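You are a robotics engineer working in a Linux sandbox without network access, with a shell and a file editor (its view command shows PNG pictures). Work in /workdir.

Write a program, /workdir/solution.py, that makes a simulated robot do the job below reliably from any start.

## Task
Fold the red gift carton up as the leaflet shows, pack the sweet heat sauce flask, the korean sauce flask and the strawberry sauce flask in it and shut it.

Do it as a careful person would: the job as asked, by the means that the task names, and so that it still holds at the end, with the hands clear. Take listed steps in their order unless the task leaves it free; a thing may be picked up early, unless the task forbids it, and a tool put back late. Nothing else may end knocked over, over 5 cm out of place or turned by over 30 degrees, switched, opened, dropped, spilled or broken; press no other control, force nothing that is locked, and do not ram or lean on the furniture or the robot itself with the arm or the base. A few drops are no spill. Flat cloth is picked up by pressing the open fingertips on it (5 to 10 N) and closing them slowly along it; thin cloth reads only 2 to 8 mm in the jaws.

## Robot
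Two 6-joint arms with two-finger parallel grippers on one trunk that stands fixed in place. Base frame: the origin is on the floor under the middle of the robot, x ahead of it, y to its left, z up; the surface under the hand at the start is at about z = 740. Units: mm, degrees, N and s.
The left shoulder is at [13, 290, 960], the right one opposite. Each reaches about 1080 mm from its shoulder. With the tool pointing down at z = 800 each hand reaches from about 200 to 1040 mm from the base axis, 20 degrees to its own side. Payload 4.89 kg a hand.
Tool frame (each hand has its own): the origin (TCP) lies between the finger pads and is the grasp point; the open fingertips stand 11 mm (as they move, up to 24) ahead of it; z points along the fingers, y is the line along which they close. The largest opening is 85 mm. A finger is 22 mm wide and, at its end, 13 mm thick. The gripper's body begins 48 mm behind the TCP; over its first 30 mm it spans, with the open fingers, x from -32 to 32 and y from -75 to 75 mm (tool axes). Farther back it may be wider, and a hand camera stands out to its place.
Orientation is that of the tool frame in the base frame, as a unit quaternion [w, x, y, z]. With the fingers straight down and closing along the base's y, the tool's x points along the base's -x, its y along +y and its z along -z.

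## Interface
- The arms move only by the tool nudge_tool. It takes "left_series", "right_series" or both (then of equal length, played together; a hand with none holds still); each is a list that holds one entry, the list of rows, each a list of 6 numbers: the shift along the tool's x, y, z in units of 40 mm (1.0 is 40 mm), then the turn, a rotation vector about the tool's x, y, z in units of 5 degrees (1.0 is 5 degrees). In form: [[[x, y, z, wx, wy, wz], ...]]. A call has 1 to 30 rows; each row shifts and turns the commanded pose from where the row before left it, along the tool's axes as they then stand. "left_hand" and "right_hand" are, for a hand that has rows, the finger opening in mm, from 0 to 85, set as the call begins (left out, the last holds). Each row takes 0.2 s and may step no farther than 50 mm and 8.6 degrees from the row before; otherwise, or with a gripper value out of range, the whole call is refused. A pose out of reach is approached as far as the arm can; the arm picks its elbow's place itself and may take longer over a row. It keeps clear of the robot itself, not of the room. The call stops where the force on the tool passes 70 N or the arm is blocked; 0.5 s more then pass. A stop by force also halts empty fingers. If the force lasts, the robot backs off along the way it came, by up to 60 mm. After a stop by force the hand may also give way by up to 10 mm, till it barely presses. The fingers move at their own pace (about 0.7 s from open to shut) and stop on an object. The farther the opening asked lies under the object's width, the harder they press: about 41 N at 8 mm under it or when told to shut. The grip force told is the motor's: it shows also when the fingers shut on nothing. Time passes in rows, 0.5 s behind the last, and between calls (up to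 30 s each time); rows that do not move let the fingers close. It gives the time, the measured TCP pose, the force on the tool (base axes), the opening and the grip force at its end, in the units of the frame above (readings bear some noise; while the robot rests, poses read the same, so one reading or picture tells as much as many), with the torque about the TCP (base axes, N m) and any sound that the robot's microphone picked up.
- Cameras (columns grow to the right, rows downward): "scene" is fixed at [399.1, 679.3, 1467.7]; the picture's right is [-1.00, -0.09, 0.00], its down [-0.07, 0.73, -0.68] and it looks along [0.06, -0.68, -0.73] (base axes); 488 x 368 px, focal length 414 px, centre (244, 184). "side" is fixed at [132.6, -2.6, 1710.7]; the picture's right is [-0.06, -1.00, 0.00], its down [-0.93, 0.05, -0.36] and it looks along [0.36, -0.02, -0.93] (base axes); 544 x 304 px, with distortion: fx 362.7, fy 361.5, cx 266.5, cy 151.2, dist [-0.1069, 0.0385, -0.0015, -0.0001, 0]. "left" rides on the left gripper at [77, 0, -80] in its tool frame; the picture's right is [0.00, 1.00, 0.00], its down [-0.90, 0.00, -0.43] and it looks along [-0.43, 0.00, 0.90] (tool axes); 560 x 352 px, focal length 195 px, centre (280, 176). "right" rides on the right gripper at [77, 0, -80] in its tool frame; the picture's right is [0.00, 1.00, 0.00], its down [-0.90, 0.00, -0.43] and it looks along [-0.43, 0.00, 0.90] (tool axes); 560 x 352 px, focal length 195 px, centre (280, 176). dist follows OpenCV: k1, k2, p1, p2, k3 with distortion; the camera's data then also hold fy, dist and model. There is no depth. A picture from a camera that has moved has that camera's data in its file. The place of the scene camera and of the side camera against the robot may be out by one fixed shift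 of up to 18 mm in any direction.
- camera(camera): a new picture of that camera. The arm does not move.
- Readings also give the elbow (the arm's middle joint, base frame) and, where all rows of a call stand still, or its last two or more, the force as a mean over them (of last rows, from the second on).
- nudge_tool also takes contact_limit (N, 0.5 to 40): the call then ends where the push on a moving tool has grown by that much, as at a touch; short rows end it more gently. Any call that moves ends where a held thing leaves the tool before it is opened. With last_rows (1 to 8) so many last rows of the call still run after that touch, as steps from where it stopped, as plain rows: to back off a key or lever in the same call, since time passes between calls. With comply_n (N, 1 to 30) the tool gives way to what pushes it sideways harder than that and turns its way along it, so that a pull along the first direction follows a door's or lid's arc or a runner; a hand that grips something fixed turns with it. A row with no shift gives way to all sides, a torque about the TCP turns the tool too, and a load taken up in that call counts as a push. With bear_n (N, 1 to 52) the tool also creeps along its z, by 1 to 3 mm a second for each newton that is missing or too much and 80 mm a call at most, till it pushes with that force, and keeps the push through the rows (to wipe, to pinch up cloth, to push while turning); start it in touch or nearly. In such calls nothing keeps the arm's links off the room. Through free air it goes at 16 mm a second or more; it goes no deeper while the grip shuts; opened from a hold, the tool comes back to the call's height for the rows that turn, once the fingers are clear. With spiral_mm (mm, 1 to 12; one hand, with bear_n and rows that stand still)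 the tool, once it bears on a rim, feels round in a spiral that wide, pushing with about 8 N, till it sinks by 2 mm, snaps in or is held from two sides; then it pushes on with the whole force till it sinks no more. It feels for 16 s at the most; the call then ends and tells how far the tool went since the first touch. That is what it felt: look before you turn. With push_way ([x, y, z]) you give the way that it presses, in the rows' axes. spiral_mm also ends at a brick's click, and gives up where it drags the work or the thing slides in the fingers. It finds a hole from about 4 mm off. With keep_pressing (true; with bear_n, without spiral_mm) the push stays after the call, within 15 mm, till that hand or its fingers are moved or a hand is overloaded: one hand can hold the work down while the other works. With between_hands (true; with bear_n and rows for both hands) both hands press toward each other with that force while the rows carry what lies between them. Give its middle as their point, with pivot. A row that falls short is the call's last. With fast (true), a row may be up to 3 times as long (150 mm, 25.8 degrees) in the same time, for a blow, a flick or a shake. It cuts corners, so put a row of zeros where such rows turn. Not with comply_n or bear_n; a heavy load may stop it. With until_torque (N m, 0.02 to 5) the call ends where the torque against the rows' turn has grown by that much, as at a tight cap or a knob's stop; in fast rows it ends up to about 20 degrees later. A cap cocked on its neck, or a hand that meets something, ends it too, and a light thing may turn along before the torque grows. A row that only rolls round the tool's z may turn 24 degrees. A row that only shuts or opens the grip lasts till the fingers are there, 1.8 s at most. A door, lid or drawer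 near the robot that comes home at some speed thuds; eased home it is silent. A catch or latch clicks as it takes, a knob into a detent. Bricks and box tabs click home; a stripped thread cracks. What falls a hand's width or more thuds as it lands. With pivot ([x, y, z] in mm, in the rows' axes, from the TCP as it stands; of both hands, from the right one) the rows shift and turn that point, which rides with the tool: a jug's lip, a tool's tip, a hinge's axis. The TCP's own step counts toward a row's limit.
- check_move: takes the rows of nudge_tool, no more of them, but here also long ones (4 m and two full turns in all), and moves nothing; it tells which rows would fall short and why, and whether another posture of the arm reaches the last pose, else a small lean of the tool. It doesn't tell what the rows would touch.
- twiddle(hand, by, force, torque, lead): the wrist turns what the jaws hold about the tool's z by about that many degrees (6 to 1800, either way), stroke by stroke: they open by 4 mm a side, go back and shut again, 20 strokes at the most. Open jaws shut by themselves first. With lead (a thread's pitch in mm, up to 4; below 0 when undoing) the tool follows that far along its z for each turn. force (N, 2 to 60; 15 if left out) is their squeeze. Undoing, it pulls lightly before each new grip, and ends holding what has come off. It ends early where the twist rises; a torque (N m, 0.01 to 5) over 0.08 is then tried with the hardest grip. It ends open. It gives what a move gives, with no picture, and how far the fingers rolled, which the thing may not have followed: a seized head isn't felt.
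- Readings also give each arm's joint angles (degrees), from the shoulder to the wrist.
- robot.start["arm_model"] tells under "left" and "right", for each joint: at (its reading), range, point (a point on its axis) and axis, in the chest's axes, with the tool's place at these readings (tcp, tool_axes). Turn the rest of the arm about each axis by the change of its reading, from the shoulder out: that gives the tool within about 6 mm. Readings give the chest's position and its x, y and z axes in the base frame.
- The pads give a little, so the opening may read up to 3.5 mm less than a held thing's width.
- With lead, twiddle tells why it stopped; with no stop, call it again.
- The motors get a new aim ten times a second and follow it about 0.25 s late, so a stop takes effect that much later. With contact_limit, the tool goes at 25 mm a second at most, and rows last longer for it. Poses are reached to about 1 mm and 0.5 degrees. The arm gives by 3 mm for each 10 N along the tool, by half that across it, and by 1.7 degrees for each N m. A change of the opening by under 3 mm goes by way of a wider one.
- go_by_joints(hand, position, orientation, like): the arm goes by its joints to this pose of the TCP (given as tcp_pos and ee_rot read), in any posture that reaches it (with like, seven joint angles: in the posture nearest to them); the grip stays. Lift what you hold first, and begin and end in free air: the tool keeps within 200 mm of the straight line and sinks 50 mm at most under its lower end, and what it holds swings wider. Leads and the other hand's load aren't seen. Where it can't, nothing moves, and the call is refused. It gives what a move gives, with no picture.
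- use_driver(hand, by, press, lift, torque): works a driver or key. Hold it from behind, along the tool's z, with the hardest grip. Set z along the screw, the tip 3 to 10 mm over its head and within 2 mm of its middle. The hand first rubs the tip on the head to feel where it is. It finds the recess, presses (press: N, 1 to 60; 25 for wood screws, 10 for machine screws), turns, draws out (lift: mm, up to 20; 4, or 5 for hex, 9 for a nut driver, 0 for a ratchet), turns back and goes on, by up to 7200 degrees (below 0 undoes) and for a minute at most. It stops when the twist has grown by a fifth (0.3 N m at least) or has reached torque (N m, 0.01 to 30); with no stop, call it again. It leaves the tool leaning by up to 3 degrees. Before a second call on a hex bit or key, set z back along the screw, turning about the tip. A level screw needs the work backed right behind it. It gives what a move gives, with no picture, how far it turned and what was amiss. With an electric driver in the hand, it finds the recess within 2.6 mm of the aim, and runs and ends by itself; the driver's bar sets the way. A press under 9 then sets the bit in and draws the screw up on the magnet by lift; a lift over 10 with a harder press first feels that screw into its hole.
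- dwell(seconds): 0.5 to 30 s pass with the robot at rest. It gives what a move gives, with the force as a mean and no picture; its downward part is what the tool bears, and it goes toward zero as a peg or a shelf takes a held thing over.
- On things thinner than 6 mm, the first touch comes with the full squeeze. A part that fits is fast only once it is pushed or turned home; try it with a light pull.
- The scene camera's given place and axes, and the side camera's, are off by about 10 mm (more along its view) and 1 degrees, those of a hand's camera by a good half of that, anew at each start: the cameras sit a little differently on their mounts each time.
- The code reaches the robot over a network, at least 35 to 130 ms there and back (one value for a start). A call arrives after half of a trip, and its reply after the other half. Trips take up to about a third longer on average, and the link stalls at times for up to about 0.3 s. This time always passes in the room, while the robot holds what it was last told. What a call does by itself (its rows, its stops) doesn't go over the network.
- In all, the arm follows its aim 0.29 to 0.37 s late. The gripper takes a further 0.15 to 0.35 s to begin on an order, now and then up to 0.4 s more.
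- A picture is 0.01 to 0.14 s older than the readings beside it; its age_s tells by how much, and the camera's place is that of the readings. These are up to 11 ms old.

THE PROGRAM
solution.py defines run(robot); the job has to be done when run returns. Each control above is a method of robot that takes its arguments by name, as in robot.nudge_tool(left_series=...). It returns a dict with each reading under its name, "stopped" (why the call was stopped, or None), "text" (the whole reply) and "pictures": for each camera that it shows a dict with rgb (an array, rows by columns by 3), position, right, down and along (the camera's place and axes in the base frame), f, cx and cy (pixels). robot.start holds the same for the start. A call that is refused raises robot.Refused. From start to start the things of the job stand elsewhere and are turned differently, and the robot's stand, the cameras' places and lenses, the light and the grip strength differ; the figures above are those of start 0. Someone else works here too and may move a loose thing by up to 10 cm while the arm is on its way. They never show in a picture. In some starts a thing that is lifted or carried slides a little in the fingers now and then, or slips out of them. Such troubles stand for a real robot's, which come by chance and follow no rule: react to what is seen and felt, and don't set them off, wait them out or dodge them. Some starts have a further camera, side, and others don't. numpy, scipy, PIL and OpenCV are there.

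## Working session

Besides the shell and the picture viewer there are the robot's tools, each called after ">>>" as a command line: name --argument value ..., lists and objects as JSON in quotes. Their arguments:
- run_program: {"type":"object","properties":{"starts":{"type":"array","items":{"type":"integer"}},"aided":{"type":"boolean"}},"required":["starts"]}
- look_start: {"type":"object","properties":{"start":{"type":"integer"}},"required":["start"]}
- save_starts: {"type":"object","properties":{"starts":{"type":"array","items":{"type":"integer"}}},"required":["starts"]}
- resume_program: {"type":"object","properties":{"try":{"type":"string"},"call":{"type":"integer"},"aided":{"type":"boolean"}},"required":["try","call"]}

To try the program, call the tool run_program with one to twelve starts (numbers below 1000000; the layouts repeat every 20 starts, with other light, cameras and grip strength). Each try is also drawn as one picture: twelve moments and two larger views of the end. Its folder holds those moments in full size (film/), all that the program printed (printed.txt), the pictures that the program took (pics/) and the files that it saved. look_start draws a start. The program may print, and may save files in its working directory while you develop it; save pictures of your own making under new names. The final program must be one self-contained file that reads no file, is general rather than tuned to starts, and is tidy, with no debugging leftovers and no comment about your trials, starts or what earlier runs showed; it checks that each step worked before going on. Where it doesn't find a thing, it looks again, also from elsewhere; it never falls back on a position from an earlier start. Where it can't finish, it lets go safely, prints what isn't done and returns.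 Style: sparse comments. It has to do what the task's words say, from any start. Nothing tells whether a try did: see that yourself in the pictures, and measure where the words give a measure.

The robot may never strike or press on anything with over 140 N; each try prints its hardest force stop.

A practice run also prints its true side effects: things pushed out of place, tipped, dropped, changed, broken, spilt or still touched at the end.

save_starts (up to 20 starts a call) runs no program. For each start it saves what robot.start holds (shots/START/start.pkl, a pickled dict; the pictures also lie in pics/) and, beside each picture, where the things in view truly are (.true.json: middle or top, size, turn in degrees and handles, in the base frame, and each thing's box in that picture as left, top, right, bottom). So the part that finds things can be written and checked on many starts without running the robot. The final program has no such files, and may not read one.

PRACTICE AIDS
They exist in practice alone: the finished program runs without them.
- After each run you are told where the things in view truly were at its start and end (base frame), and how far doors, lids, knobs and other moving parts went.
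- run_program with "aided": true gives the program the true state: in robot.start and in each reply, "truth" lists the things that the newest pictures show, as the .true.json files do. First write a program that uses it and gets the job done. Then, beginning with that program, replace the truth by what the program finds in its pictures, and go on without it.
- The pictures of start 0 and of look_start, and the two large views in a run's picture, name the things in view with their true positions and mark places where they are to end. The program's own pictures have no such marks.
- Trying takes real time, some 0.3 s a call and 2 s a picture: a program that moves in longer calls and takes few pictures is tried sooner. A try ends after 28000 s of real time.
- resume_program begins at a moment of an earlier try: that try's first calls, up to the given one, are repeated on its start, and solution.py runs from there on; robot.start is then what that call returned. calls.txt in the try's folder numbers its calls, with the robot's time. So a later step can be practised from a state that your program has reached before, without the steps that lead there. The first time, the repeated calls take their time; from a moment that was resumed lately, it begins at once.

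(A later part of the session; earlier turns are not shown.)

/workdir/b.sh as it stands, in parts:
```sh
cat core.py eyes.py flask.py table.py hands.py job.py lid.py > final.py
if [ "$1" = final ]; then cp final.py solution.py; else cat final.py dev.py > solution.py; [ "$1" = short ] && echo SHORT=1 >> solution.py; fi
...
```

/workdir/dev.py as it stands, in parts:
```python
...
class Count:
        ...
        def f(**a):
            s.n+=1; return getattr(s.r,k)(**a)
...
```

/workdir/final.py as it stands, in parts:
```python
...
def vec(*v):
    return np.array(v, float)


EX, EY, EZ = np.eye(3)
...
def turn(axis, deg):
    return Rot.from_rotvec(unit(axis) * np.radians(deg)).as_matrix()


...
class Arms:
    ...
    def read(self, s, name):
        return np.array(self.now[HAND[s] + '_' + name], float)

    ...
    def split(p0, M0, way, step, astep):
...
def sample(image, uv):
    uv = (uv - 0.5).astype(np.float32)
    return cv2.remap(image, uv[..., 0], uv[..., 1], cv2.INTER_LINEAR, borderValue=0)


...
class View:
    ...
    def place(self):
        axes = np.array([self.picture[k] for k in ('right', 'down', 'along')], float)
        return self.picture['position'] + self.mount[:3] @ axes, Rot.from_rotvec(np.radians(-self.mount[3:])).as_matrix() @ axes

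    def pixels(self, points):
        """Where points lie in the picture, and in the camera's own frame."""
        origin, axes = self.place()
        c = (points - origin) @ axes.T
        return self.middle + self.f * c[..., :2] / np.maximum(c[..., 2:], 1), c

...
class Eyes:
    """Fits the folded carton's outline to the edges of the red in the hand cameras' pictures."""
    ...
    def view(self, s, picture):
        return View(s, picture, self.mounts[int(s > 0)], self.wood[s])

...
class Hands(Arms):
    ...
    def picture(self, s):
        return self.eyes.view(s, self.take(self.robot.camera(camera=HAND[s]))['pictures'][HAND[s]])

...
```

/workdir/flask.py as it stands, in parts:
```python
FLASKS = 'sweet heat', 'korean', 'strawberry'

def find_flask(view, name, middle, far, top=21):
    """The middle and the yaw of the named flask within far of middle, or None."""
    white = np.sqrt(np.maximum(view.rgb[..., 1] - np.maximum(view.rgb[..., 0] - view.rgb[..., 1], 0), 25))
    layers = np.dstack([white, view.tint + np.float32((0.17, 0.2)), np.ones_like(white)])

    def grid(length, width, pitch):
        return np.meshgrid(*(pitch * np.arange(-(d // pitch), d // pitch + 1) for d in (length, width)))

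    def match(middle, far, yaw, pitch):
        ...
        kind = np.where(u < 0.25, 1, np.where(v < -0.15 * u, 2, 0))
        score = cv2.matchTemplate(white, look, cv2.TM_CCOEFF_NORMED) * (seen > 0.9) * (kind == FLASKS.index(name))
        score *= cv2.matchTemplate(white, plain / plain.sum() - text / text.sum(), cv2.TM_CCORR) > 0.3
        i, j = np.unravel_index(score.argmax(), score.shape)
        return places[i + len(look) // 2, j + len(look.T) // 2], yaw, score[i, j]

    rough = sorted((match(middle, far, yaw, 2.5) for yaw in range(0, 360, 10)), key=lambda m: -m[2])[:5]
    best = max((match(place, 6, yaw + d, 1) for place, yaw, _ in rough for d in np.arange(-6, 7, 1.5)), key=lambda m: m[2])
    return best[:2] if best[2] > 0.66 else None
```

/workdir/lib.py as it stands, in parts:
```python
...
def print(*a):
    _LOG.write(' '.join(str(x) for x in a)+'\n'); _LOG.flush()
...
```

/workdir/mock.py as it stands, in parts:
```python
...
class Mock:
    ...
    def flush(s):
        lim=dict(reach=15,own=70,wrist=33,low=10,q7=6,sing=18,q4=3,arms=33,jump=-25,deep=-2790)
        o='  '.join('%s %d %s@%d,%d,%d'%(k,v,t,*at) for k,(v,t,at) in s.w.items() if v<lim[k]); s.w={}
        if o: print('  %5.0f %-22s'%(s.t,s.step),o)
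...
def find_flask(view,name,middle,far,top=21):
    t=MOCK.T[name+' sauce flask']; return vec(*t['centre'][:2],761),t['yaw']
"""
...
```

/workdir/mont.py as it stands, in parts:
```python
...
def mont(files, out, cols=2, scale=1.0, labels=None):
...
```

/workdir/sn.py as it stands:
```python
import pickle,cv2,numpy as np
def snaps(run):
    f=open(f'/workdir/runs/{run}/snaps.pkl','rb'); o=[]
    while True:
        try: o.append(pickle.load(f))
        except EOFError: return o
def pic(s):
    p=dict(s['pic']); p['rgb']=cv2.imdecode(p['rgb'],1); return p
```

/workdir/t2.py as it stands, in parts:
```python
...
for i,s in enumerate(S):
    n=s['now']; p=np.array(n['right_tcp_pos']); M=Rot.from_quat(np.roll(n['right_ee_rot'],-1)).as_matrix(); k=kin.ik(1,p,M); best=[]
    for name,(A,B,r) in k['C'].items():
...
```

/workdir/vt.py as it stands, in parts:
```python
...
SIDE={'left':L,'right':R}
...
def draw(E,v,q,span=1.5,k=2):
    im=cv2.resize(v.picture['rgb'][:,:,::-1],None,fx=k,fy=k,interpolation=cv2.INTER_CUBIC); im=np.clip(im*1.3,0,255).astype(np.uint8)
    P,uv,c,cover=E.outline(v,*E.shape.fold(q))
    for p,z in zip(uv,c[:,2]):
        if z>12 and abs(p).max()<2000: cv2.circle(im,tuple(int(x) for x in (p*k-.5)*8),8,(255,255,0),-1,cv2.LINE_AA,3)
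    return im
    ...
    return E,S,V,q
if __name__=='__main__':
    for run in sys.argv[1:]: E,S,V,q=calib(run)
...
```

```bash
cd /workdir && grep "LOOK\|STOP\|TXT\|DRAG\|SURV\|CALIB" runs/046_start207/log.txt | cut -c1-260 | sed 's/LOOK //'
```

```text
SURVEY [402.3 246.9 -81.2] front 210.0 back 850.0 A [432. 298. -68.] -22.8 B [504. 298. -86.] -11.0 [-3.5 -4.3  3.1  0.3  0.4  0.4  4.7  1.4  3.1  0.2 -0.4 -0.1]
DRAG [402.3 246.9 -81.2] -> [432. 298. -68.]
drag:733 p6 t18 0.95 [402.  246.8 -81.3] moved 0 err [ 0.1 -1. ] -0.3 |
drag:744 p8 t27 0.97 [434.3 298.9 -68. ] moved 2 err [-0.2 -0.7] 0.0 |
calibrate:706 p10 t29 0.99 [434.3 298.5 -68. ] moved 0 err [ 0.2 -0.9] -0.0 |
calibrate:706 p12 t32 0.93 [433.4 299.4 -68.1] moved 1 err [-0.9 -1.4] -0.1 |
calibrate:706 p14 t35 0.82 [433.6 300.4 -68. ] moved 1 err [-1.8 -0.8] -0.0 |
CALIB [434.9 298.7 -68. ] [-1.7 -3.2  2.7  0.3  0.3  0.5  1.6  2.5  5.   0.3 -0.1 -0. ]
pinch_flap:773 p16 t41 0.83 [435.6 298.4 -67.5] moved 2 err [0.8 0.3] 0.5 |
pinch_flap:780 p18 t78 0.93 [436.1 303.5 -67.8] moved 5 err [-0.5  0.3] 0.2 | fl=26
back_wall:817 p20 t112 0.90 [436.9 304.7 -68.1] moved 2 err [0.6 0.7] -0.1 | ba=84 li=-39 lbe=-37 rbe=-42
DRAG [436.9 304.7 -68.1] -> [504. 298. -86.]
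drag:733 p22 t120 0.90 [436.4 305.4 -68.1] moved 1 err [-0.6 -0.4] -0.1 | ba=82 li=-39 lbe=-37 rbe=-43(-39)
drag:744 p24 t130 0.92 [502.3 300.4 -84.8] moved 6 err [0.7 0.2] 0.2 | ba=79 li=-39 lbe=-39 rbe=-42
front_wall:834 p26 t137 0.88 [502.8 300.  -85. ] moved 1 err [ 1.  -0.3] 0.0 | ba=81 li=-39 lbe=-42(-37) rbe=-42(-38)
front_wall:839 p28 t166 0.94 [506.3 299.9 -85.2] moved 4 err [ 1.1 -0.8] -0.2 | fr=28 ba=79 li=-38 lbe=-38(-34) rbe=-37
front_wall:849 p30 t184 0.92 [507.1 301.  -85. ] moved 2 err [0.1 0.1] 0.0 | fr=92 ba=81 li=-37 lfe=-38 lbe=-37 rfe=-35(-40) rbe=-32
ear:879 p32 t199 0.80 [507.7 299.3 -85.1] moved 2 err [1.7 0.6] -0.1 | fr=91 ba=82 li=-38 lfe=-39 lbe=-37 rfe=-36(-40) rbe=-35
ear:890 p34 t218 0.88 [507.3 302.7 -84.8] moved 4 err [0.3 0.3] 0.2 | fr=92 ba=80 li=-43 lfe=-40 lbe=76 rfe=-40 rbe=-36
ear:884 p36 t223 0.88 [506.5 304.  -84.6] moved 2 err [-1.  -0.4] 0.4 | fr=92 ba=79 li=-44 lfe=-40 lbe=79 rfe=-41 rbe=-39(-34)
ear:890 p38 t236 0.89 [507.3 302.6 -84.8] moved 2 err [0.4 0.3] 0.2 | fr=82 ba=81 li=-45 lfe=73 lbe=77 rfe=-41 rbe=-36
ear:879 p40 t252 0.80 [507.7 304.  -84.7] moved 1 err [-0.9  0.8] 0.3 | fr=81 ba=81 li=-45 lfe=74 lbe=78 rfe=-41 rbe=-35
ear:890 p42 t270 0.84 [508.5 302.2 -84.6] moved 2 err [1.8 0.4] 0.4 | fr=80 ba=74 li=-46 lfe=76 lbe=77 rfe=-40 rbe=78
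ear:884 p44 t274 0.80 [507.6 301.5 -84.9] moved 2 err [ 2.4 -0.6] 0.1 | fr=80 ba=74 li=-47 lfe=77 lbe=76 rfe=-39 rbe=80
ear:890 p46 t287 0.88 [508.  301.7 -84.8] moved 1 err [ 2.3 -0.2] 0.2 | fr=79 ba=74 li=-46 lfe=78 lbe=76 rfe=78 rbe=79
outer_wall:924 p48 t294 0.94 [507.5 303.  -84.8] moved 1 err [-0.  -0.5] 0.2 | fr=78 ba=72 li=-46 lfe=76 lbe=78 rfe=78 rbe=76
outer_wall:932 p50 t322 0.86 [510.1 306.2 -84.8] moved 4 err [ 0.8 -0. ] 0.2 | fr=78 ba=72 li=-44 lfe=76 lbe=78 li=24 rfe=74 rbe=75(78)
outer_wall:938 p52 t329 0.89 [513.5 308.  -84. ] moved 5 err [-0.7  2.6] 1.0 | fr=75 ba=75 li=-48 lfe=75 lbe=78 lo=35 li=27 rfe=75 rbe=73(78)
outer_wall:924 p54 t337 0.91 [512.4 307.8 -84.6] moved 3 err [-0.5  2.4] 0.4 | fr=76 ba=74 li=-48 lfe=75 lbe=77 lo=35 li=27 rfe=75 rbe=74(78)
outer_wall:932 p56 t362 0.95 [512.7 307.1 -85.1] moved 2 err [-0.1  0.7] -0.1 | fr=77 ba=73 li=-45 lfe=75 lbe=77 lo=35 li=27 rfe=75 rbe=77 ri=24
outer_wall:938 p58 t370 0.92 [513.1 306.  -85.1] moved 1 err [1.1 1.1] -0.1 | fr=77 ba=73 li=-45 lfe=75 lbe=76 lo=34 li=27 rfe=75 rbe=77 ro=40(36) ri=27
roll:953 p60 t372 0.91 [513.4 305.4 -85.1] moved 1 err [1.8 1.2] -0.1 | fr=77 ba=73 li=-45 lfe=74 lbe=75(78) lo=34 li=27 rfe=74 rbe=78 ro=36 ri=25
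seat:963 p62 t383 0.84 [513.2 307.5 -85. ] moved 2 err [-0.4  0.3] 0.0 | fr=76 ba=73 li=-45 lfe=75 lbe=77 lo=36 li=23(27) rfe=90 rbe=89 ro=88 rt=14 ri=95
seat:971 p64 t393 0.92 [511.6 307.  -84.4] moved 3 err [-0.9  0.7] -0.4 | fr=77 ba=84 li=-46 lfe=75 lbe=78 lo=37 li=22(27) rfe=90 rbe=89 ro=84 rt=13 ri=95
seat:963 p66 t395 0.89 [512.2 307.2 -84.1] moved 1 err [-1.1  1.3] -0.1 | fr=76 ba=85 li=-48 lfe=75 lbe=79 lo=36 li=23(27) rfe=90 rbe=89 ro=84 rt=13(10) ri=95
seat:971 p68 t405 0.92 [512.4 307.8 -84.2] moved 1 err [-0.7  0.4] -0.2 | fr=86 ba=84 li=-49 lfe=75(80) lbe=79 lo=36 li=22(27) rfe=90 rbe=89 ro=84 rt=17(9) ri=96
   STOP stopped in row 4 (right hand): the held thing left the tool; the commanded pose is now the measured one
   TXT heard: click
roll:953 p70 t441 0.86 [516.9 308.6 -83.2] moved 6 err [0.5 0.9] -0.2 | fr=86 ba=85 li=-45 lfe=75 lbe=79 lo=35 li=25 rfe=89 rbe=89 ro=90 rt=93 ri=86
   STOP stopped in row 4 (left hand): the held thing left the tool; the commanded pose is now the measured one
   TXT heard: click
inner_walls:1028 p72 t474 0.91 [518.5 309.3 -84.3] moved 5 err [0.7 0.4] -0.3 tilt1 | fr=86 ba=85 li=-45 lfe=89 lbe=89 lo=90 lt=93 li=86 rfe=89 rbe=89 ro=90 rt=93 ri=86
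inner_walls:1031 p74 t485 0.93 [522.9 234.7 -88.1] moved 2 err [1.3 0.9] -0.1 | fr=86 ba=84 li=-44 lfe=89 lbe=89 lo=90 lt=93 li=86 rfe=89 rbe=89 ro=90 rt=93 ri=86
stow:1073 p78 t506 0.90 [522.8 234.7 -88.4] moved 1 err [1.3 0.7] -0.4 | fr=86 ba=84 li=-44 lfe=89 lbe=89 lo=89 lt=93 li=86 rfe=89 rbe=89 ro=89 rt=93 ri=86
stow:1073 p83 t533 0.89 [526.  235.  -88.2] moved 3 err [1.  0.9] -0.2 | fr=87 ba=83 li=-43 lfe=89 lbe=89 lo=89 lt=93 li=86 rfe=89 rbe=89 ro=89 rt=93 ri=86
stow:1073 p89 t567 0.90 [530.7 235.  -88.2] moved 5 err [1.  0.7] -0.2 | fr=87 ba=83 li=-43 lfe=89 lbe=89 lo=89 lt=93 li=86 rfe=89 rbe=89 ro=89 rt=93 ri=86
raise_lid:1115 p92 t579 0.88 [531.3 235.9 -87.7] moved 2 err [0.1 1.3] 0.3 | fr=87 ba=84 li=-43 lfe=89 lbe=89 lo=89 lt=93 li=86 rfe=89 rbe=89 ro=89 rt=93 ri=86
wing:1154 p94 t613 0.92 [530.5 236.1 -88.3] moved 2 err [-0.1  0.5] -0.3 | fr=87 ba=87 li=4 lfe=89 lbe=89 lo=89 lt=93 li=86 rfe=89 rbe=89 rw=85 ro=89 rt=93 ri=86
take_lid:1133 p96 t624 0.70 [529.7 235.6 -89.1] moved 3 err [ 0.4 -0.3] -1.1 | fr=87 ba=89 li=4 lfe=89 lbe=89 lo=89 lt=93 li=86 rfe=89 rbe=89 rw=84 ro=89 rt=93 ri=86
wing:1154 p98 t641 0.89 [529.4 234.9 -88.8] moved 2 err [ 2.  -0.6] -0.8 | fr=86 ba=87 li=4 lfe=89 lbe=89 lw=83 lo=89 lt=93 li=86 rfe=89 rbe=89 rw=85 ro=89 rt=93 ri=86
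flap:1171 p100 t643 0.86 [529.1 235.  -88.6] moved 1 err [ 1.9 -1. ] -0.6 | fr=87 ba=87 li=4 lfe=89 lbe=89 lw=82 lo=89 lt=93 li=86 rfe=89 rbe=89 rw=86 ro=89 rt=93 ri=86
flap:1179 p102 t661 0.93 [528.8 234.6 -89. ] moved 2 err [ 1.4 -1.2] -0.0 | fr=87 ba=82 li=9 fl=57 lfe=89 lbe=89 lw=84 lo=89 lt=93 li=86 rfe=89 rbe=89 rw=83 ro=89 rt=93 ri=86
shut:1199 p104 t680 0.92 [532.3 236.2 -89.4] moved 4 err [0.8 1.3] -0.4 | fr=86 ba=84 li=4 fl=56 lfe=89 lbe=89 lw=84 lo=89 lt=93 li=86 rfe=89 rbe=89 rw=84 ro=89 rt=93 ri=86
   STOP stopped in row 8 (left hand): the held thing left the tool; the commanded pose is now the measured one
shut:1208 p106 t706 0.98 [531.5 237.9 -88.3] moved 5 err [0.1 0.5] -0.3 | fr=87 ba=91 li=76 fl=95 lfe=89 lbe=89 lw=89 lo=89 lt=93 li=86 rfe=89 rbe=89 rw=89 ro=89 rt=93 ri=86
```

```bash
cd /workdir && grep -n "" runs/046_start217/log.txt | sed -n '/inner_walls:1031/,$p' | grep -v "pick:\|seek:\|stow:" | cut -c1-200 | sed 's/lfe=89 lbe=89//; s/lo=89 lt=93 li=86 rfe=89 rbe=89//; s/ro=89 rt=93 ri=86//'; echo; grep "LOOK" runs/046_start213/log.txt | tail -7 | cut -c1-250
```

```text
278:LOOK inner_walls:1031 p70 t537 0.97 [522.7 235.  -87.8] moved 2 err [-1.   0.7] 0.2 | fr=87 ba=84 li=-51  lo=90 lt=93 li=86 rfe=89 rbe=89 ro=90 rt=93 ri=86
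291:FLASK sweet heat packed:1085 (array([527.7, 232.3]), 270) ([527.0, 234.0, 751.0], -88.0, 0)
304:FLASK korean packed:1085 (array([533.4, 229.8]), 272) ([532.0, 231.0, 768.0], -88.0, 0)
317:FLASK strawberry packed:1085 (array([530. , 232.1]), 272) ([528.0, 233.0, 785.0], -88.0, 0)
318:  raise_lid:1115 approach l [-84.9 165.4 176.7] F [ 0.4 -0.6 -0.6] g 71.0
319:  raise_lid:1115 approach r [ 82.9 -19.9  92.3] F [ 0.4 -0.2 -0.9] g 0.1
320:LOOK raise_lid:1115 p87 t631 0.91 [530.9 234.2 -87.4] moved 1 err [-0.2  1.9] 0.6 | fr=86 ba=84 li=-50   
321:  raise_lid:1116 hold_down r [ 83.4 -18.7  78.7] F [ 0.   0.1 -0.5] g 0.1
322:  raise_lid:1116 hold_down r [ 83.3 -18.4  76.3] F [ 0.4 -2.8  6.6] g 0.1
323:  raise_lid:1116 hold_down r [ 82.6 -18.4  76. ] F [ 1.5 -4.7 13.2] g 0.1
324:  raise_lid:1116 hold_down r [ 82.3 -18.4  75.9] F [ 2.4 -4.8 17.4] g 0.1
325:  raise_lid:1117 go l [-41.1 166.1 138.2] F [-0.3 -0.4  0. ] g 71.0 other [ 1.9 -4.2 17.1]
326:  raise_lid:1118 go l [-44.7  33.5 194.3] F [ 1.2  0.  -1.3] g 71.0 other [ 2.1 -3.9 17. ]
327:  raise_lid:1119 go l [-47.   58.9 191.9] F [0.5 0.2 0.2] g 10.2 other [ 1.4 -4.  18.1]
328:  raise_lid:1120 go l [  1.8  58.6 167.8] F [0.2 0.6 0. ] g 10.2 other [ 2.5 -4.3 18.1]
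329:  raise_lid:1121 go l [  0.5  58.9 167.5] F [2.6 0.6 1.8] g 2.9 other [ 1.1 -3.2 17.2]
330:  lift:642 go r [ 84.  -18.3  87.3] F [ 0.1  0.8 -0.3] g 0.1
331:  raise_lid:1124 travel r [189.2  40.8 150.1] F [-0.1  0.2  0.4] g 0.1 other [-0.1  0.8  2.9]
332:  raise_lid:1125 go l [ -1.5  54.3 167.8] F [ 0.9 -1.   2. ] g 3.1
333:  wing:1149 travel r [155.2  86.1 128.2] F [ 0.9 -0.4  0.2] g 0.1
334:  wing:1150 go r [ 22.5  33.2 129. ] F [ 0.1 -2.3 -0.9] g 0.1
335:  wing:1152 go r [157.7  24.6 125.3] F [-0.3 -0.1  0.3] g 0.1
336:LOOK wing:1154 p89 t666 0.88 [532.5 235.4 -87.4] moved 2 err [0.7 2.5] -0.4 | fr=85 ba=84 li=7   rw=88 
337:  wings:1162 go l [-249.8   55.9  184.8] F [-0.1 -0.3  0.5] g 40.0
338:  take_lid:1133 approach r [125.   54.7 197. ] F [-0.4 -0.3 -0.5] g 76.3
339:LOOK take_lid:1133 p91 t677 0.97 [533.5 235.2 -86.9] moved 2 err [1.  3.5] 0.1 | fr=85 ba=89(84) li=0(6)   rw=86 
340:  take_lid:1134 go r [ -0.5  52.6 197.1] F [-0.1 -0.5  0.6] g 76.3
341:  take_lid:1135 go r [  1.1  53.9 170.6] F [-0.4 -0.2  0.4] g 10.3
342:  take_lid:1136 go r [  0.2  54.  167.2] F [0.4 0.5 1.2] g 2.9
343:  wing:1149 travel l [-153.4   86.6  127.9] F [0.2 0.8 0.1] g 0.0
344:  wing:1150 go l [-23.8  31.2 127.7] F [-0.4 -1.6  0.1] g 0.0 other [1.8 0.9 3.1]
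345:  wing:1152 go l [-159.5   25.9  128.9] F [0.  0.5 0. ] g 0.0 other [3.  0.9 3.2]
346:LOOK wing:1154 p93 t695 0.76 [530.3 235.9 -86.3] moved 4 err [0.2 1.3] 0.7 | fr=86 ba=86 li=2(6)  lw=84  rw=86 
347:  flap:1171 approach l [-88.  -15.   90.6] F [-0.7 -0.5  0.5] g 0.0 other [ 2.8 -0.7  3.6]
348:LOOK flap:1171 p95 t697 0.88 [529.7 235.6 -86.2] moved 1 err [0.4 0.7] 0.8 | fr=87 ba=85 li=4  lw=85  rw=86 
349:  flap:1172 hold_down l [-89.  -13.8  75. ] F [-0.5  0.2  0.3] g 0.0 other [ 3.1 -0.4  4.4]
350:  flap:1172 hold_down l [-88.  -14.3  70.7] F [-0.6 -0.7  9.9] g 0.0 other [2.3 0.4 3. ]
351:  flap:1172 hold_down l [-87.4 -14.3  70.5] F [-1.1 -3.  21.6] g 0.0 other [2.  0.5 2.7]
352:  flap:1172 hold_down l [-87.3 -14.2  70.5] F [-1.4 -4.  25.3] g 0.0
353:  flap:1173 go r [ -0.1  55.  196.2] F [ 0.5 -0.3  0.2] g 15.9 other [-2.2 -3.8 24.5]
354:  flap:1174 grip r [ -0.9  55.1 197. ] F [-0.3  0.3  0.1] g 3.2 other [-1.1 -3.7 25.5]
355:  flap:1175 go r [ -0.4  75.5 163.5] F [2.2 0.4 2.7] g 3.2 other [ 0.7 -0.4 23.1]
356:  flap:1176 go r [ -1.1  18.2 179. ] F [-6.7 -0.6  4. ] g 3.0 other [-0.5 -1.3 25.8]
357:  flap:1177 go r [ -0.1 -49.8 202. ] F [-0.1 -0.9  0.6] g 30.0 other [-1.  -1.5 24.3]
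358:LOOK flap:1179 p97 t717 0.94 [530.9 234.3 -86.3] moved 2 err [0.8 0.9] 0.7 | fr=86 ba=84 li=7 fl=57  lw=84  rw=83 
359:  shut:1196 go r [190.5 -39.5 205.4] F [-1.  -0.2 -0.7] g 0.0 other [-3.1 -2.2 25.4]
360:  shut:1197 travel r [ 88.6 -15.   91.5] F [-0.6  0.4  0.2] g 0.0 other [-2.8 -1.8 25.4]
361:  shut:1198 hold_down r [ 88.  -15.6  73.7] F [0.4 0.2 0.6] g 0.0 other [-3.3 -1.6 24.5]
362:  shut:1198 hold_down r [ 86.  -15.4  70.8] F [ 1.2 -2.1  8.7] g 0.0 other [-2.8 -1.1 24.3]
363:  shut:1198 hold_down r [ 85.8 -15.3  70.5] F [ 5.  -5.2 18.1] g 0.0 other [-2.9 -0.5 23.5]
364:  shut:1198 hold_down r [ 85.6 -15.2  70.5] F [ 5.4 -6.8 24.4] g 0.0 other [-0.3  0.1 23.4]
365:  lift:642 go l [-87.5 -15.   82.5] F [-0.5  0.5 -0.1] g 0.0 other [ 5.9 -8.2 25.1]
366:  shut:1199 approach l [-10.1  58.6 212.1] F [ 0.2 -0.5 -0.3] g 56.9 other [ 5.  -8.2 25.9]
367:LOOK shut:1199 p99 t736 0.91 [531.6 236.3 -86.4] moved 2 err [-0.2  0.6] 0.6 | fr=86 ba=83 li=4 fl=57  lw=84  rw=83 
368:  shut:1200 go l [-11.   35.2 172.3] F [0.2 0.6 1.2] g 56.9 other [ 6.1 -6.8 25.2]
369:  shut:1201 go l [-12.2  -0.7 103.1] F [-13.   21.   35.5] g 61.1 other [  7.4 -10.5  25.3]
370:  shut:1203 go l [-12.1 -17.2 100.9] F [-12.2  29.6  49.2] g 62.8 other [11.5 -9.6 24.7]
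371:  shut:1204 go l [-14.5 -26.7 100.9] F [-16.3  17.5  19.9] g 59.0 other [12.4 -9.3 24.6]
372:   STOP stopped in row 9 (left hand): the held thing left the tool; the commanded pose is now the measured one
373:  shut:1205 go r [ 87.  -14.4  69.1] F [ 4.5 -3.8 16.4] g 0.0
374:  shut:1205 go r [ 86.8 -14.5  68.9] F [ 6.8 -2.9 22.8] g 0.0
375:  shut:1205 go r [ 86.7 -14.4  68.8] F [ 6.8 -5.3 25.4] g 0.0
376:   STOP stopped in row 3 (left hand): the held thing left the tool; the commanded pose is now the measured one
377:  shut:1205 go r [ 86.2 -13.9  69.3] F [ 4.5 -2.8 15.8] g 0.0
378:  shut:1205 go r [ 86.  -13.8  69.1] F [ 8.6 -5.1 21.3] g 0.0
379:  shut:1205 go r [ 85.9 -13.6  68.9] F [ 9.1 -6.1 25.4] g 0.0
380:  shut:1205 go l [-13.9 -27.  130.1] F [ 0.8 -1.3  0.1] g 56.7 other [ 8.8 -5.3 25.7]
381:  lift:642 go r [ 85.  -13.5  79. ] F [ 0.9 -0.5  0.6] g 0.0
382:  shut:1206 travel l [-234.8  -19.2  169.8] F [-0.9  0.7  0.3] g 56.5
383:  shut:1206 travel r [234.4 -22.1 170.9] F [ 0.   0.3 -0.2] g 0.0
384:LOOK shut:1208 p101 t768 0.77 [495.6 331.7 -63.7] moved 137 err [0.5 0.4] 0.3 | fr=87 ba=85(91) li=88(-5) fl=88(83)  lw=89(85)  rw=89(84) ro=89 rt=93 ri
385:FAILED the lid does not stay shut
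386:  let_go:1218 play l [-122.4   62.4  308.8] F [-0.1 -0.3  0.2] g 66.3
387:  let_go:1218 play r [ 309.2 -120.7  308.5] F [-0.5  0.1  0.2] g 39.9

LOOK stow:1073 p94 t610 0.88 [530.1 235.8 -89.1] moved 4 err [1.2 0.1] -0.1 | fr=85 ba=83 li=-41 lfe=89 lbe=89 lo=89 lt=93 li=86 rfe=89 rbe=89 ro=91 rt=93 ri=86
LOOK raise_lid:1115 p97 t622 0.79 [530.  238.5 -88.8] moved 3 err [-1.5 ] 0.2 | fr=85 ba=83 li=-40 lfe=89 lbe=89 lo=89 lt=93 li=86 rfe=89 rbe=89 ro=90 rt=93 ri=86
LOOK wing:1154 p99 t656 0.95 [529.1 238.9 -89.2] moved 2 err [-0.9 -0.9] -0.2 | fr=86 ba=87 li=4 lfe=89 lbe=89 lo=89 lt=93 li=86 rfe=89 rbe=89 rw=84 ro=90 rt=93 ri=86
LOOK take_lid:1133 p101 t667 0.92 [529.1 239.5 -89.2] moved 1 err [-1.5 -0.8] -0.2 | fr=85 ba=87 li=5 lfe=89 lbe=89 lo=89 lt=93 li=86 rfe=89 rbe=89 rw=84 ro=90 rt=93 ri=86
LOOK wing:1154 p103 t685 0.88 [528.2 238.3 -89.9] moved 3 err [-0.3 -0.8] -0.9 | fr=85 ba=89 li=3 lfe=89 lbe=89 lw=64(86) lo=88 lt=93 li=86 rfe=89 rbe=89 rw=82 ro=90 rt=93 ri=86
LOOK wing:1154 p105 t696 0.89 [528.9 238.3 -89.8] moved 1 err [-0.3 -0.1] -0.8 | fr=85 ba=89 li=2 lfe=89 lbe=89 lw=66(89) lo=88 lt=93 li=86 rfe=89 rbe=89 rw=82 ro=90 rt=93 ri=86
LOOK wing:1154 p107 t707 0.89 [529.7 238.5 -89.6] moved 1 err [ 0.5 -0.4] -0.6 | fr=84 ba=89 li=1 lfe=89 lbe=89 lw=67(92) lo=88 lt=93 li=86 rfe=89 rbe=89 rw=84 ro=90 rt=93 ri=86
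```

```bash
cd /workdir && cat > show.py <<'E'
from vt import *
def load(run,i,S=None):
    S=S or snaps(run); E=Eyes(); E.mounts=S[i]['mounts'].copy(); E.wood=S[i]['wood']
    return E,S,[E.view(SIDE[s['cam']],pic(s)) for s in S[i:i+2]]
if __name__=='__main__':
    ims=[];lab=[]
    for a in sys.argv[1:]:
        run,_,I=a.partition(':'); run=glob.glob('runs/*'+run.replace('_','_start'))[-1][5:]; S=snaps(run)
        for i in I.split(','):
            i=int(i); E,S,V=load(run,i,S); j=min(i+2-(S[i]['cam']=='right'),len(S)-1)
            ims.append(draw(E,V[0],S[i]['q'],k=1.5)); lab.append('%s %d %s'%(run,i,S[i]['tag']))
    mont(ims,'v/a.png',2,1,lab)
E
python3 show.py 046_207:106,107 046_200:77,79 046_213:-2,-1
```

```text
Traceback (most recent call last):
  File "/workdir/show.py", line 11, in <module>
    ims.append(draw(E,V[0],S[i]['q'],k=1.5)); lab.append('%s %d %s'%(run,i,S[i]['tag']))
                      ~^^^
IndexError: list index out of range
```

View /workdir/v/a.png

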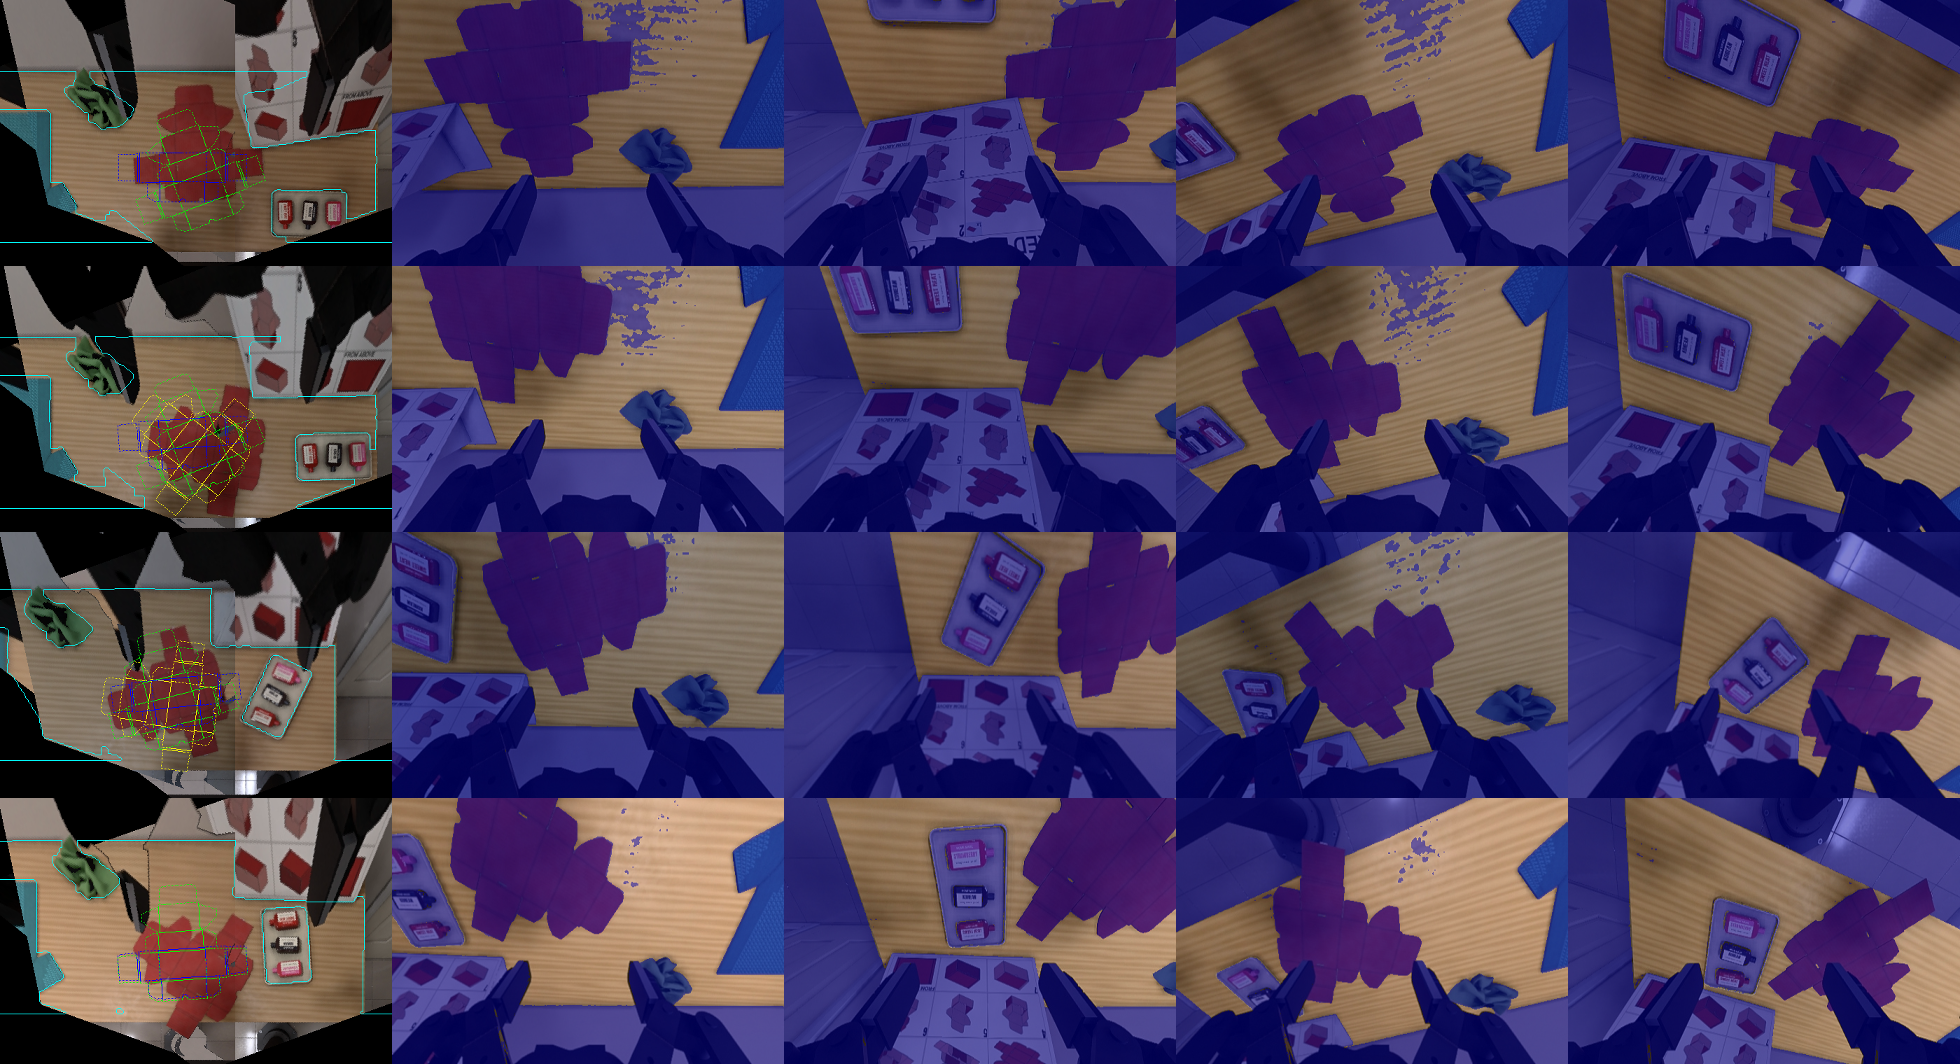

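```bash
cd /workdir && python3 - <<'E'
from sn import *
S=snaps('046_start200'); print([(i,s['tag']) for i,s in enumerate(S)][-12:])
E
python3 show.py 046_207:106,107 046_200:73,75 046_213:107,108 046_217:101,102
```

```text
[(69, 'inner_walls:1028'), (70, 'inner_walls:1031'), (71, 'inner_walls:1031'), (72, 'seek:1045'), (73, 'pick:1056'), (74, 'seek:1045'), (75, 'pick:1056'), (76, 'seek:1045'), (77, 'seek:1045'), (78, 'seek:1045'), (79, 'seek:1045'), (80, 'pick:1056')]
```

View /workdir/v/a.png

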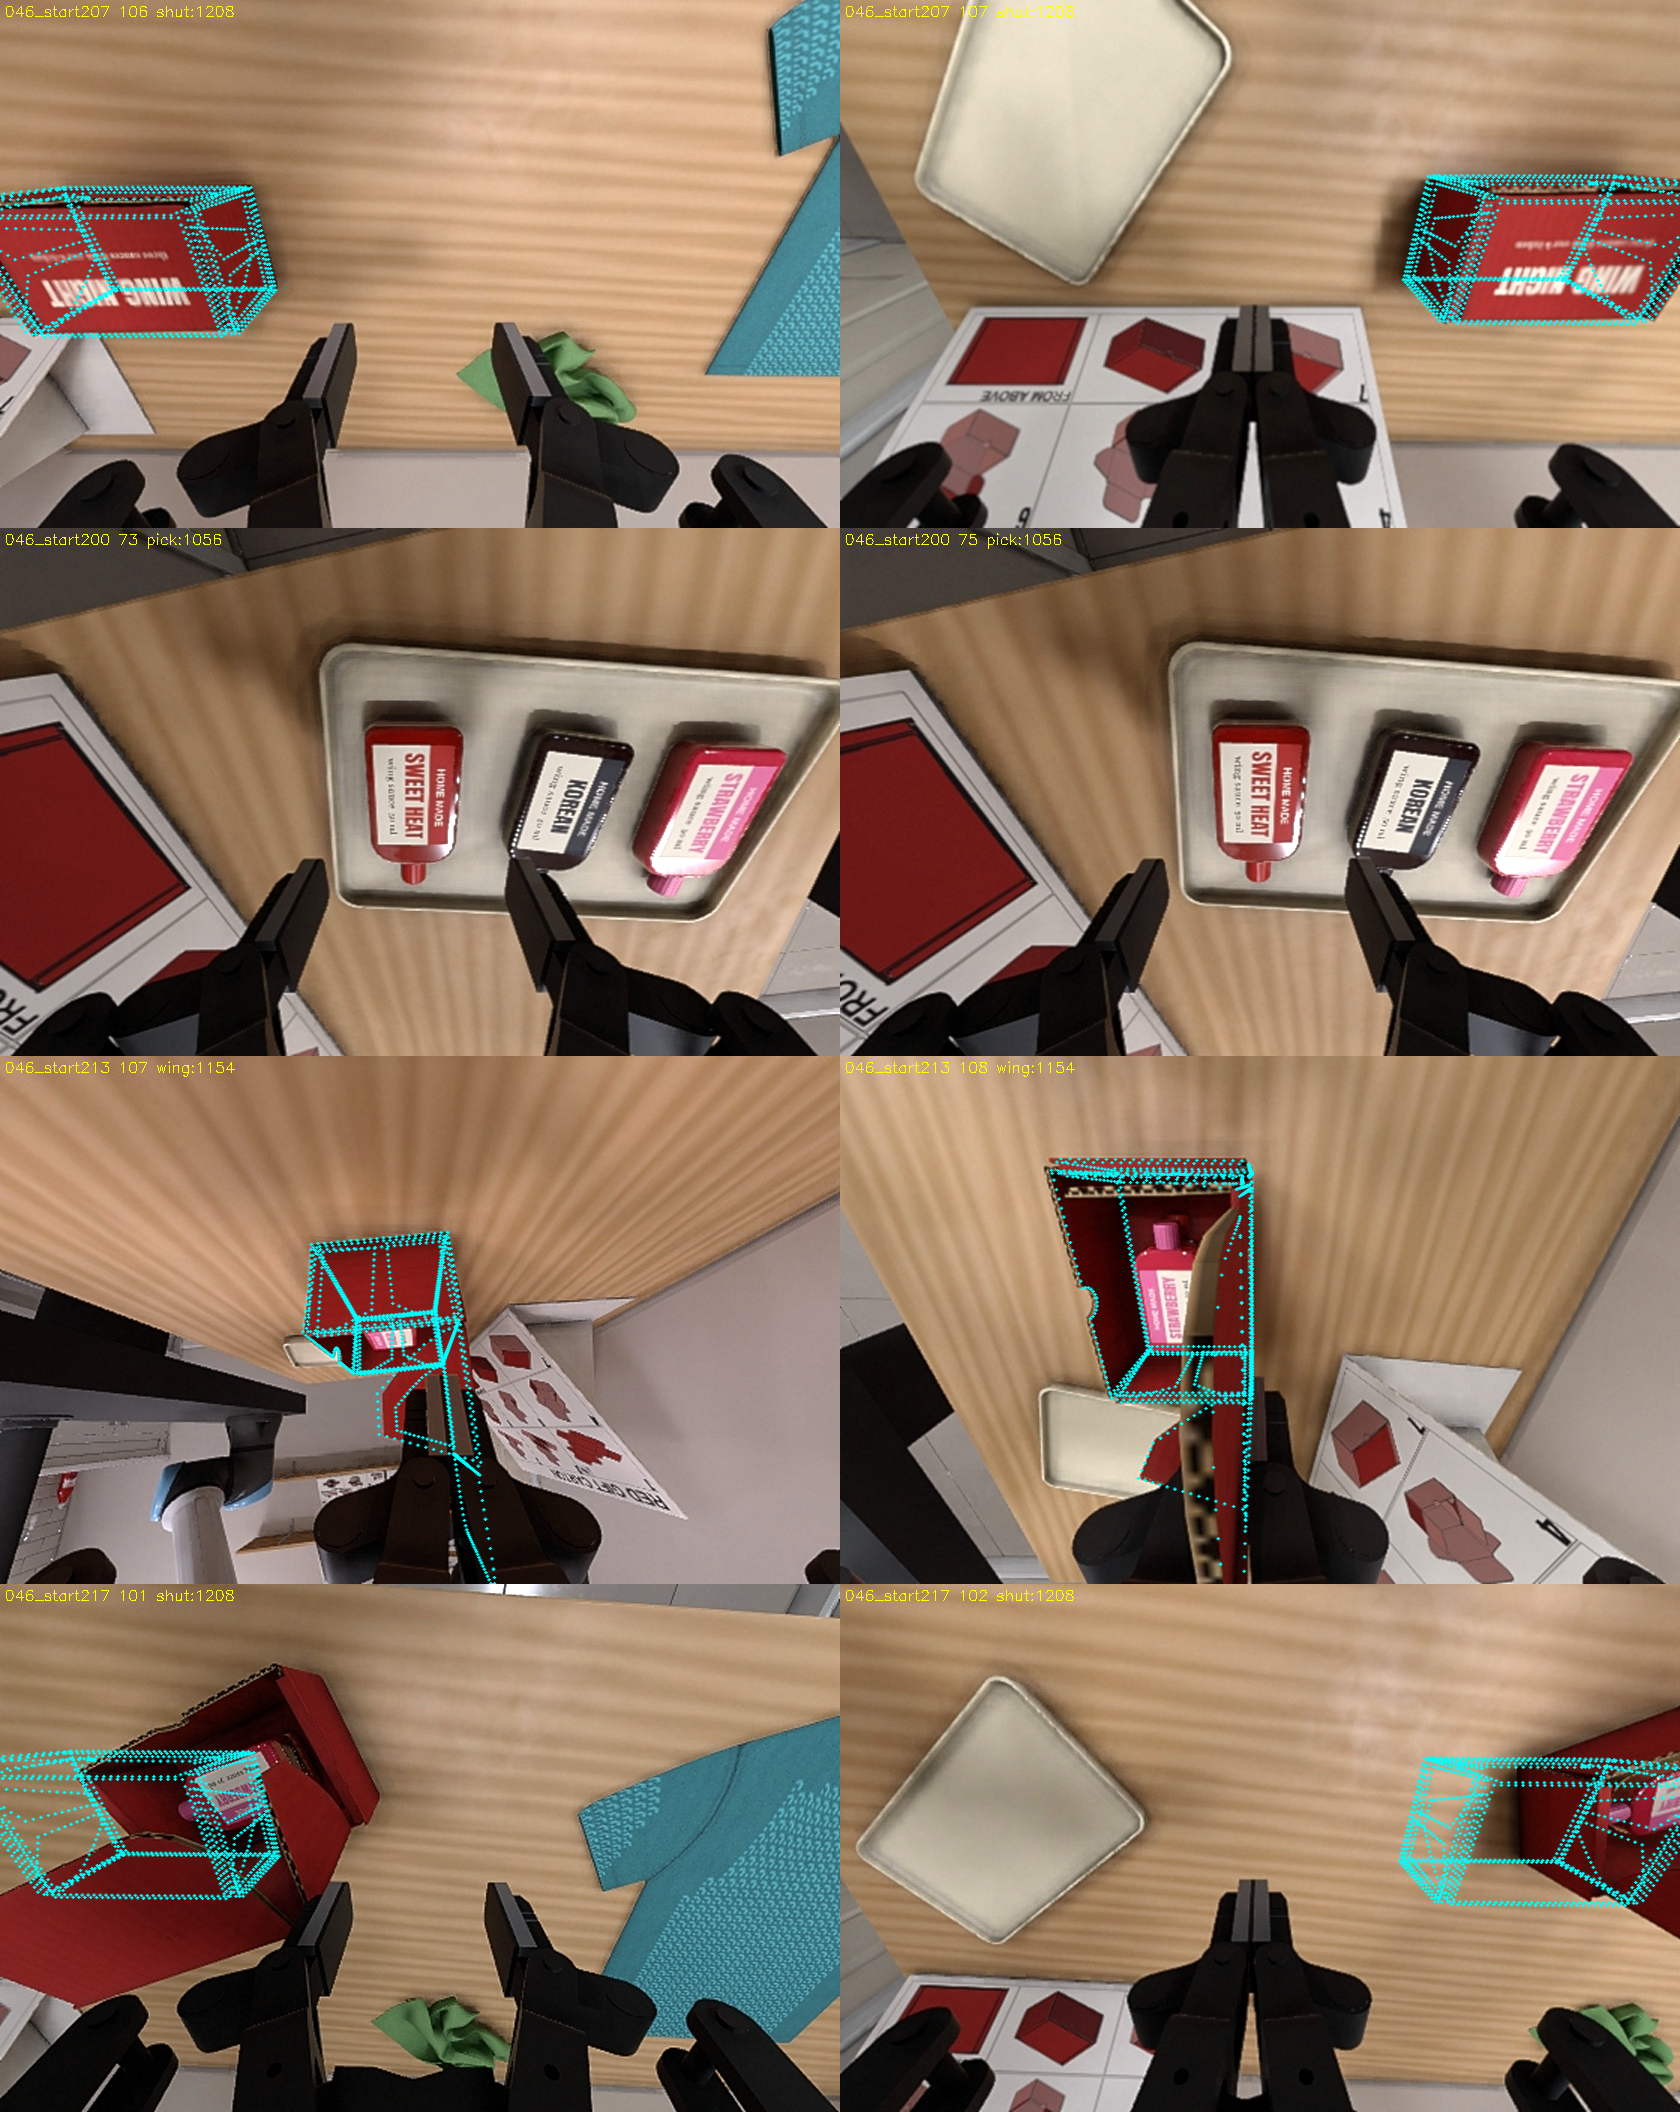

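```bash
cd /workdir && cat > ft.py <<'E'
from show import *
import inspect
def scores(runs,fn=None):
    src=open('flask.py').read().replace("return best[:2] if best[2] > 0.66 else None","return best")
    g=dict(globals()); exec(src,g); f=g['find_flask']; out=[]
    for run in runs:
        S=snaps(run)
        for i,s in enumerate(S):
            tag=s['tag'].split(':')[0]
            if tag not in('seek','pick','packed'): continue
            E,_,V=load(run,i,S); v=V[0]; T={t['name']:t for t in s['truth'] or []}; o=''
            for n in FLASKS:
                t=T.get(n+' sauce flask')
                mid=v.picture['position']; far=260
                if tag=='pick': mid=vec(*s['now']['right_tcp_pos']); far=110
                elif tag=='packed': mid=s['q']; far=40
                else: mid=vec(*s['now']['right_tcp_pos'])
                top=t['centre'][2]-731 if t and tag=='packed' else 21
                p,y,sc=f(v,n,mid,far,top)
                ok=t and np.hypot(*(p[:2]-t['centre'][:2]))<8 and abs((y-t['yaw']+180)%360-180)<8
                vis=t and np.hypot(*(vec(*mid[:2])-t['centre'][:2]))<far
                o+=' %s%.2f%s'%('+' if ok else '?' if vis else '-',sc,'(%.0f,%.0f)'%(np.hypot(*(p[:2]-t['centre'][:2])),(y-t['yaw']+180)%360-180) if ok else '     ')
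            print(run[-3:],i,tag[:4],o,flush=True)
if __name__=='__main__': scores(sys.argv[1:])
E
(python3 ft.py 046_start200 046_start207 > /tmp/a.txt & python3 ft.py 046_start213 046_start217 > /tmp/b.txt; wait); paste /tmp/a.txt /tmp/b.txt
```

```text
200 72 seek  +0.78(2,1) +0.84(1,1) +0.84(2,0)	213 80 seek  +0.81(2,0) +0.82(2,0) +0.66(2,0)
200 73 pick  +0.62(1,-0) +0.68(1,-2) -0.38     	213 81 pick  +0.67(2,0) +0.70(2,-2) -0.45     
200 74 seek  +0.78(1,1) +0.86(1,-0) ?0.49     	213 84 pack  +0.67(3,0) --0.00      --0.00     
200 75 pick  +0.61(1,-0) +0.67(2,-2) -0.38     	213 85 seek  -0.59      +0.81(3,0) +0.66(2,0)
200 76 seek  -0.59      -0.67      -0.50     	213 86 pick  -0.57      +0.76(1,-1) +0.75(2,-2)
200 77 seek  ?0.61      +0.82(1,-0) +0.80(3,0)	213 89 pack  ?0.63      +0.63(2,-1) -0.50     
200 78 seek  -0.61      -0.58      -0.26     	213 90 pack  ?0.64      +0.65(2,-1) -0.54     
200 79 seek  +0.80(1,1) +0.84(1,-0) +0.82(1,0)	213 91 seek  -0.59      -0.57      +0.64(2,-2)
200 80 pick  +0.61(0,-0) +0.66(1,-2) -0.38     	213 92 seek  -0.61      -0.60      +0.77(3,-1)
207 76 seek  +0.83(1,2) +0.86(1,0) +0.87(1,1)	213 93 pick  -0.49      -0.50      +0.72(2,-1)
207 77 pick  +0.78(1,0) +0.68(2,-2) -0.55     	213 96 pack  ?0.64      ?-0.00      +0.73(2,0)
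207 80 pack  ?0.68      -0.00      -0.00     	217 72 seek  +0.82(3,0) +0.81(2,-1) +0.73(3,-3)
207 81 seek  -0.59      +0.85(2,0) +0.87(2,0)	217 73 pick  +0.78(2,0) +0.76(1,-1) -0.45     
207 82 pick  -0.51      +0.81(1,0) +0.77(2,-2)	217 76 pack  +0.73(2,-2) -0.00      -0.00     
207 85 pack  ?0.63      +0.59(1,-0) -0.52     	217 77 seek  -0.60      +0.80(2,0) +0.73(4,-3)
207 86 pack  ?0.64      +0.64(2,-2) -0.53     	217 78 pick  -0.51      +0.77(2,0) +0.66(2,-2)
207 87 seek  -0.58      -0.59      +0.86(2,0)	217 81 pack  ?0.63      +0.67(2,-0) -0.57     
207 88 pick  -0.42      -0.52      +0.83(1,0)	217 82 seek  -0.61      -0.62      +0.74(3,-3)
207 91 pack  ?0.64      ?0.00      +0.73(1,-2)	217 83 pick  -0.51      -0.52      +0.77(2,0)
	217 86 pack  ?0.66      ?0.00      +0.76(2,-0)
```

```bash
cd /workdir && cat > fo.py <<'E'
from show import *
rows={n:[] for n in FLASKS}
for run in ('046_start200','046_start207','046_start213','046_start217'):
    S=snaps(run); k={n:0 for n in FLASKS}
    for i,s in enumerate(S):
        tag=s['tag'].split(':')[0]
        if tag not in('seek','pick','packed'): continue
        E,_,V=load(run,i,S); v=V[0]; T={t['name']:t for t in s['truth'] or []}
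        for n in FLASKS:
            t=T.get(n+' sauce flask')
            if not t or (tag=='pick' and np.hypot(*(vec(*s['now']['right_tcp_pos'][:2])-t['centre'][:2]))>20): continue
            if tag=='seek' and k[n]: continue
            if tag=='packed' and (np.hypot(*(s['q'][:2]-t['centre'][:2]))>30 or t['centre'][2]<max(u['centre'][2] for m,u in T.items() if 'sauce' in m)-3): continue
            k[n]+=1
            x,y=np.meshgrid(np.arange(-65,65,.5),np.arange(40,-40,-.5))
            P=vec(*t['centre'][:2],t['centre'][2]+9)+np.stack([x,y,0*x],-1)@turn(EZ,t['yaw']).T
            im=sample(v.picture['rgb'],v.pixels(P)[0])[:,:,::-1].copy()
            for u in range(-60,61,10): cv2.line(im,(130+2*u,0),(130+2*u,5+5*(u==0)),(255,255,0),1)
            for u in range(-30,31,10): cv2.line(im,(0,80+2*u),(5+5*(u==0),80+2*u),(255,255,0),1)
            rows[n].append(im)
mont([im for n in FLASKS for im in (rows[n]+[rows[n][0]*0]*12)[:12]],'v/a.png',6,1.2)
E
python3 fo.py
```

```text
(no output)
```

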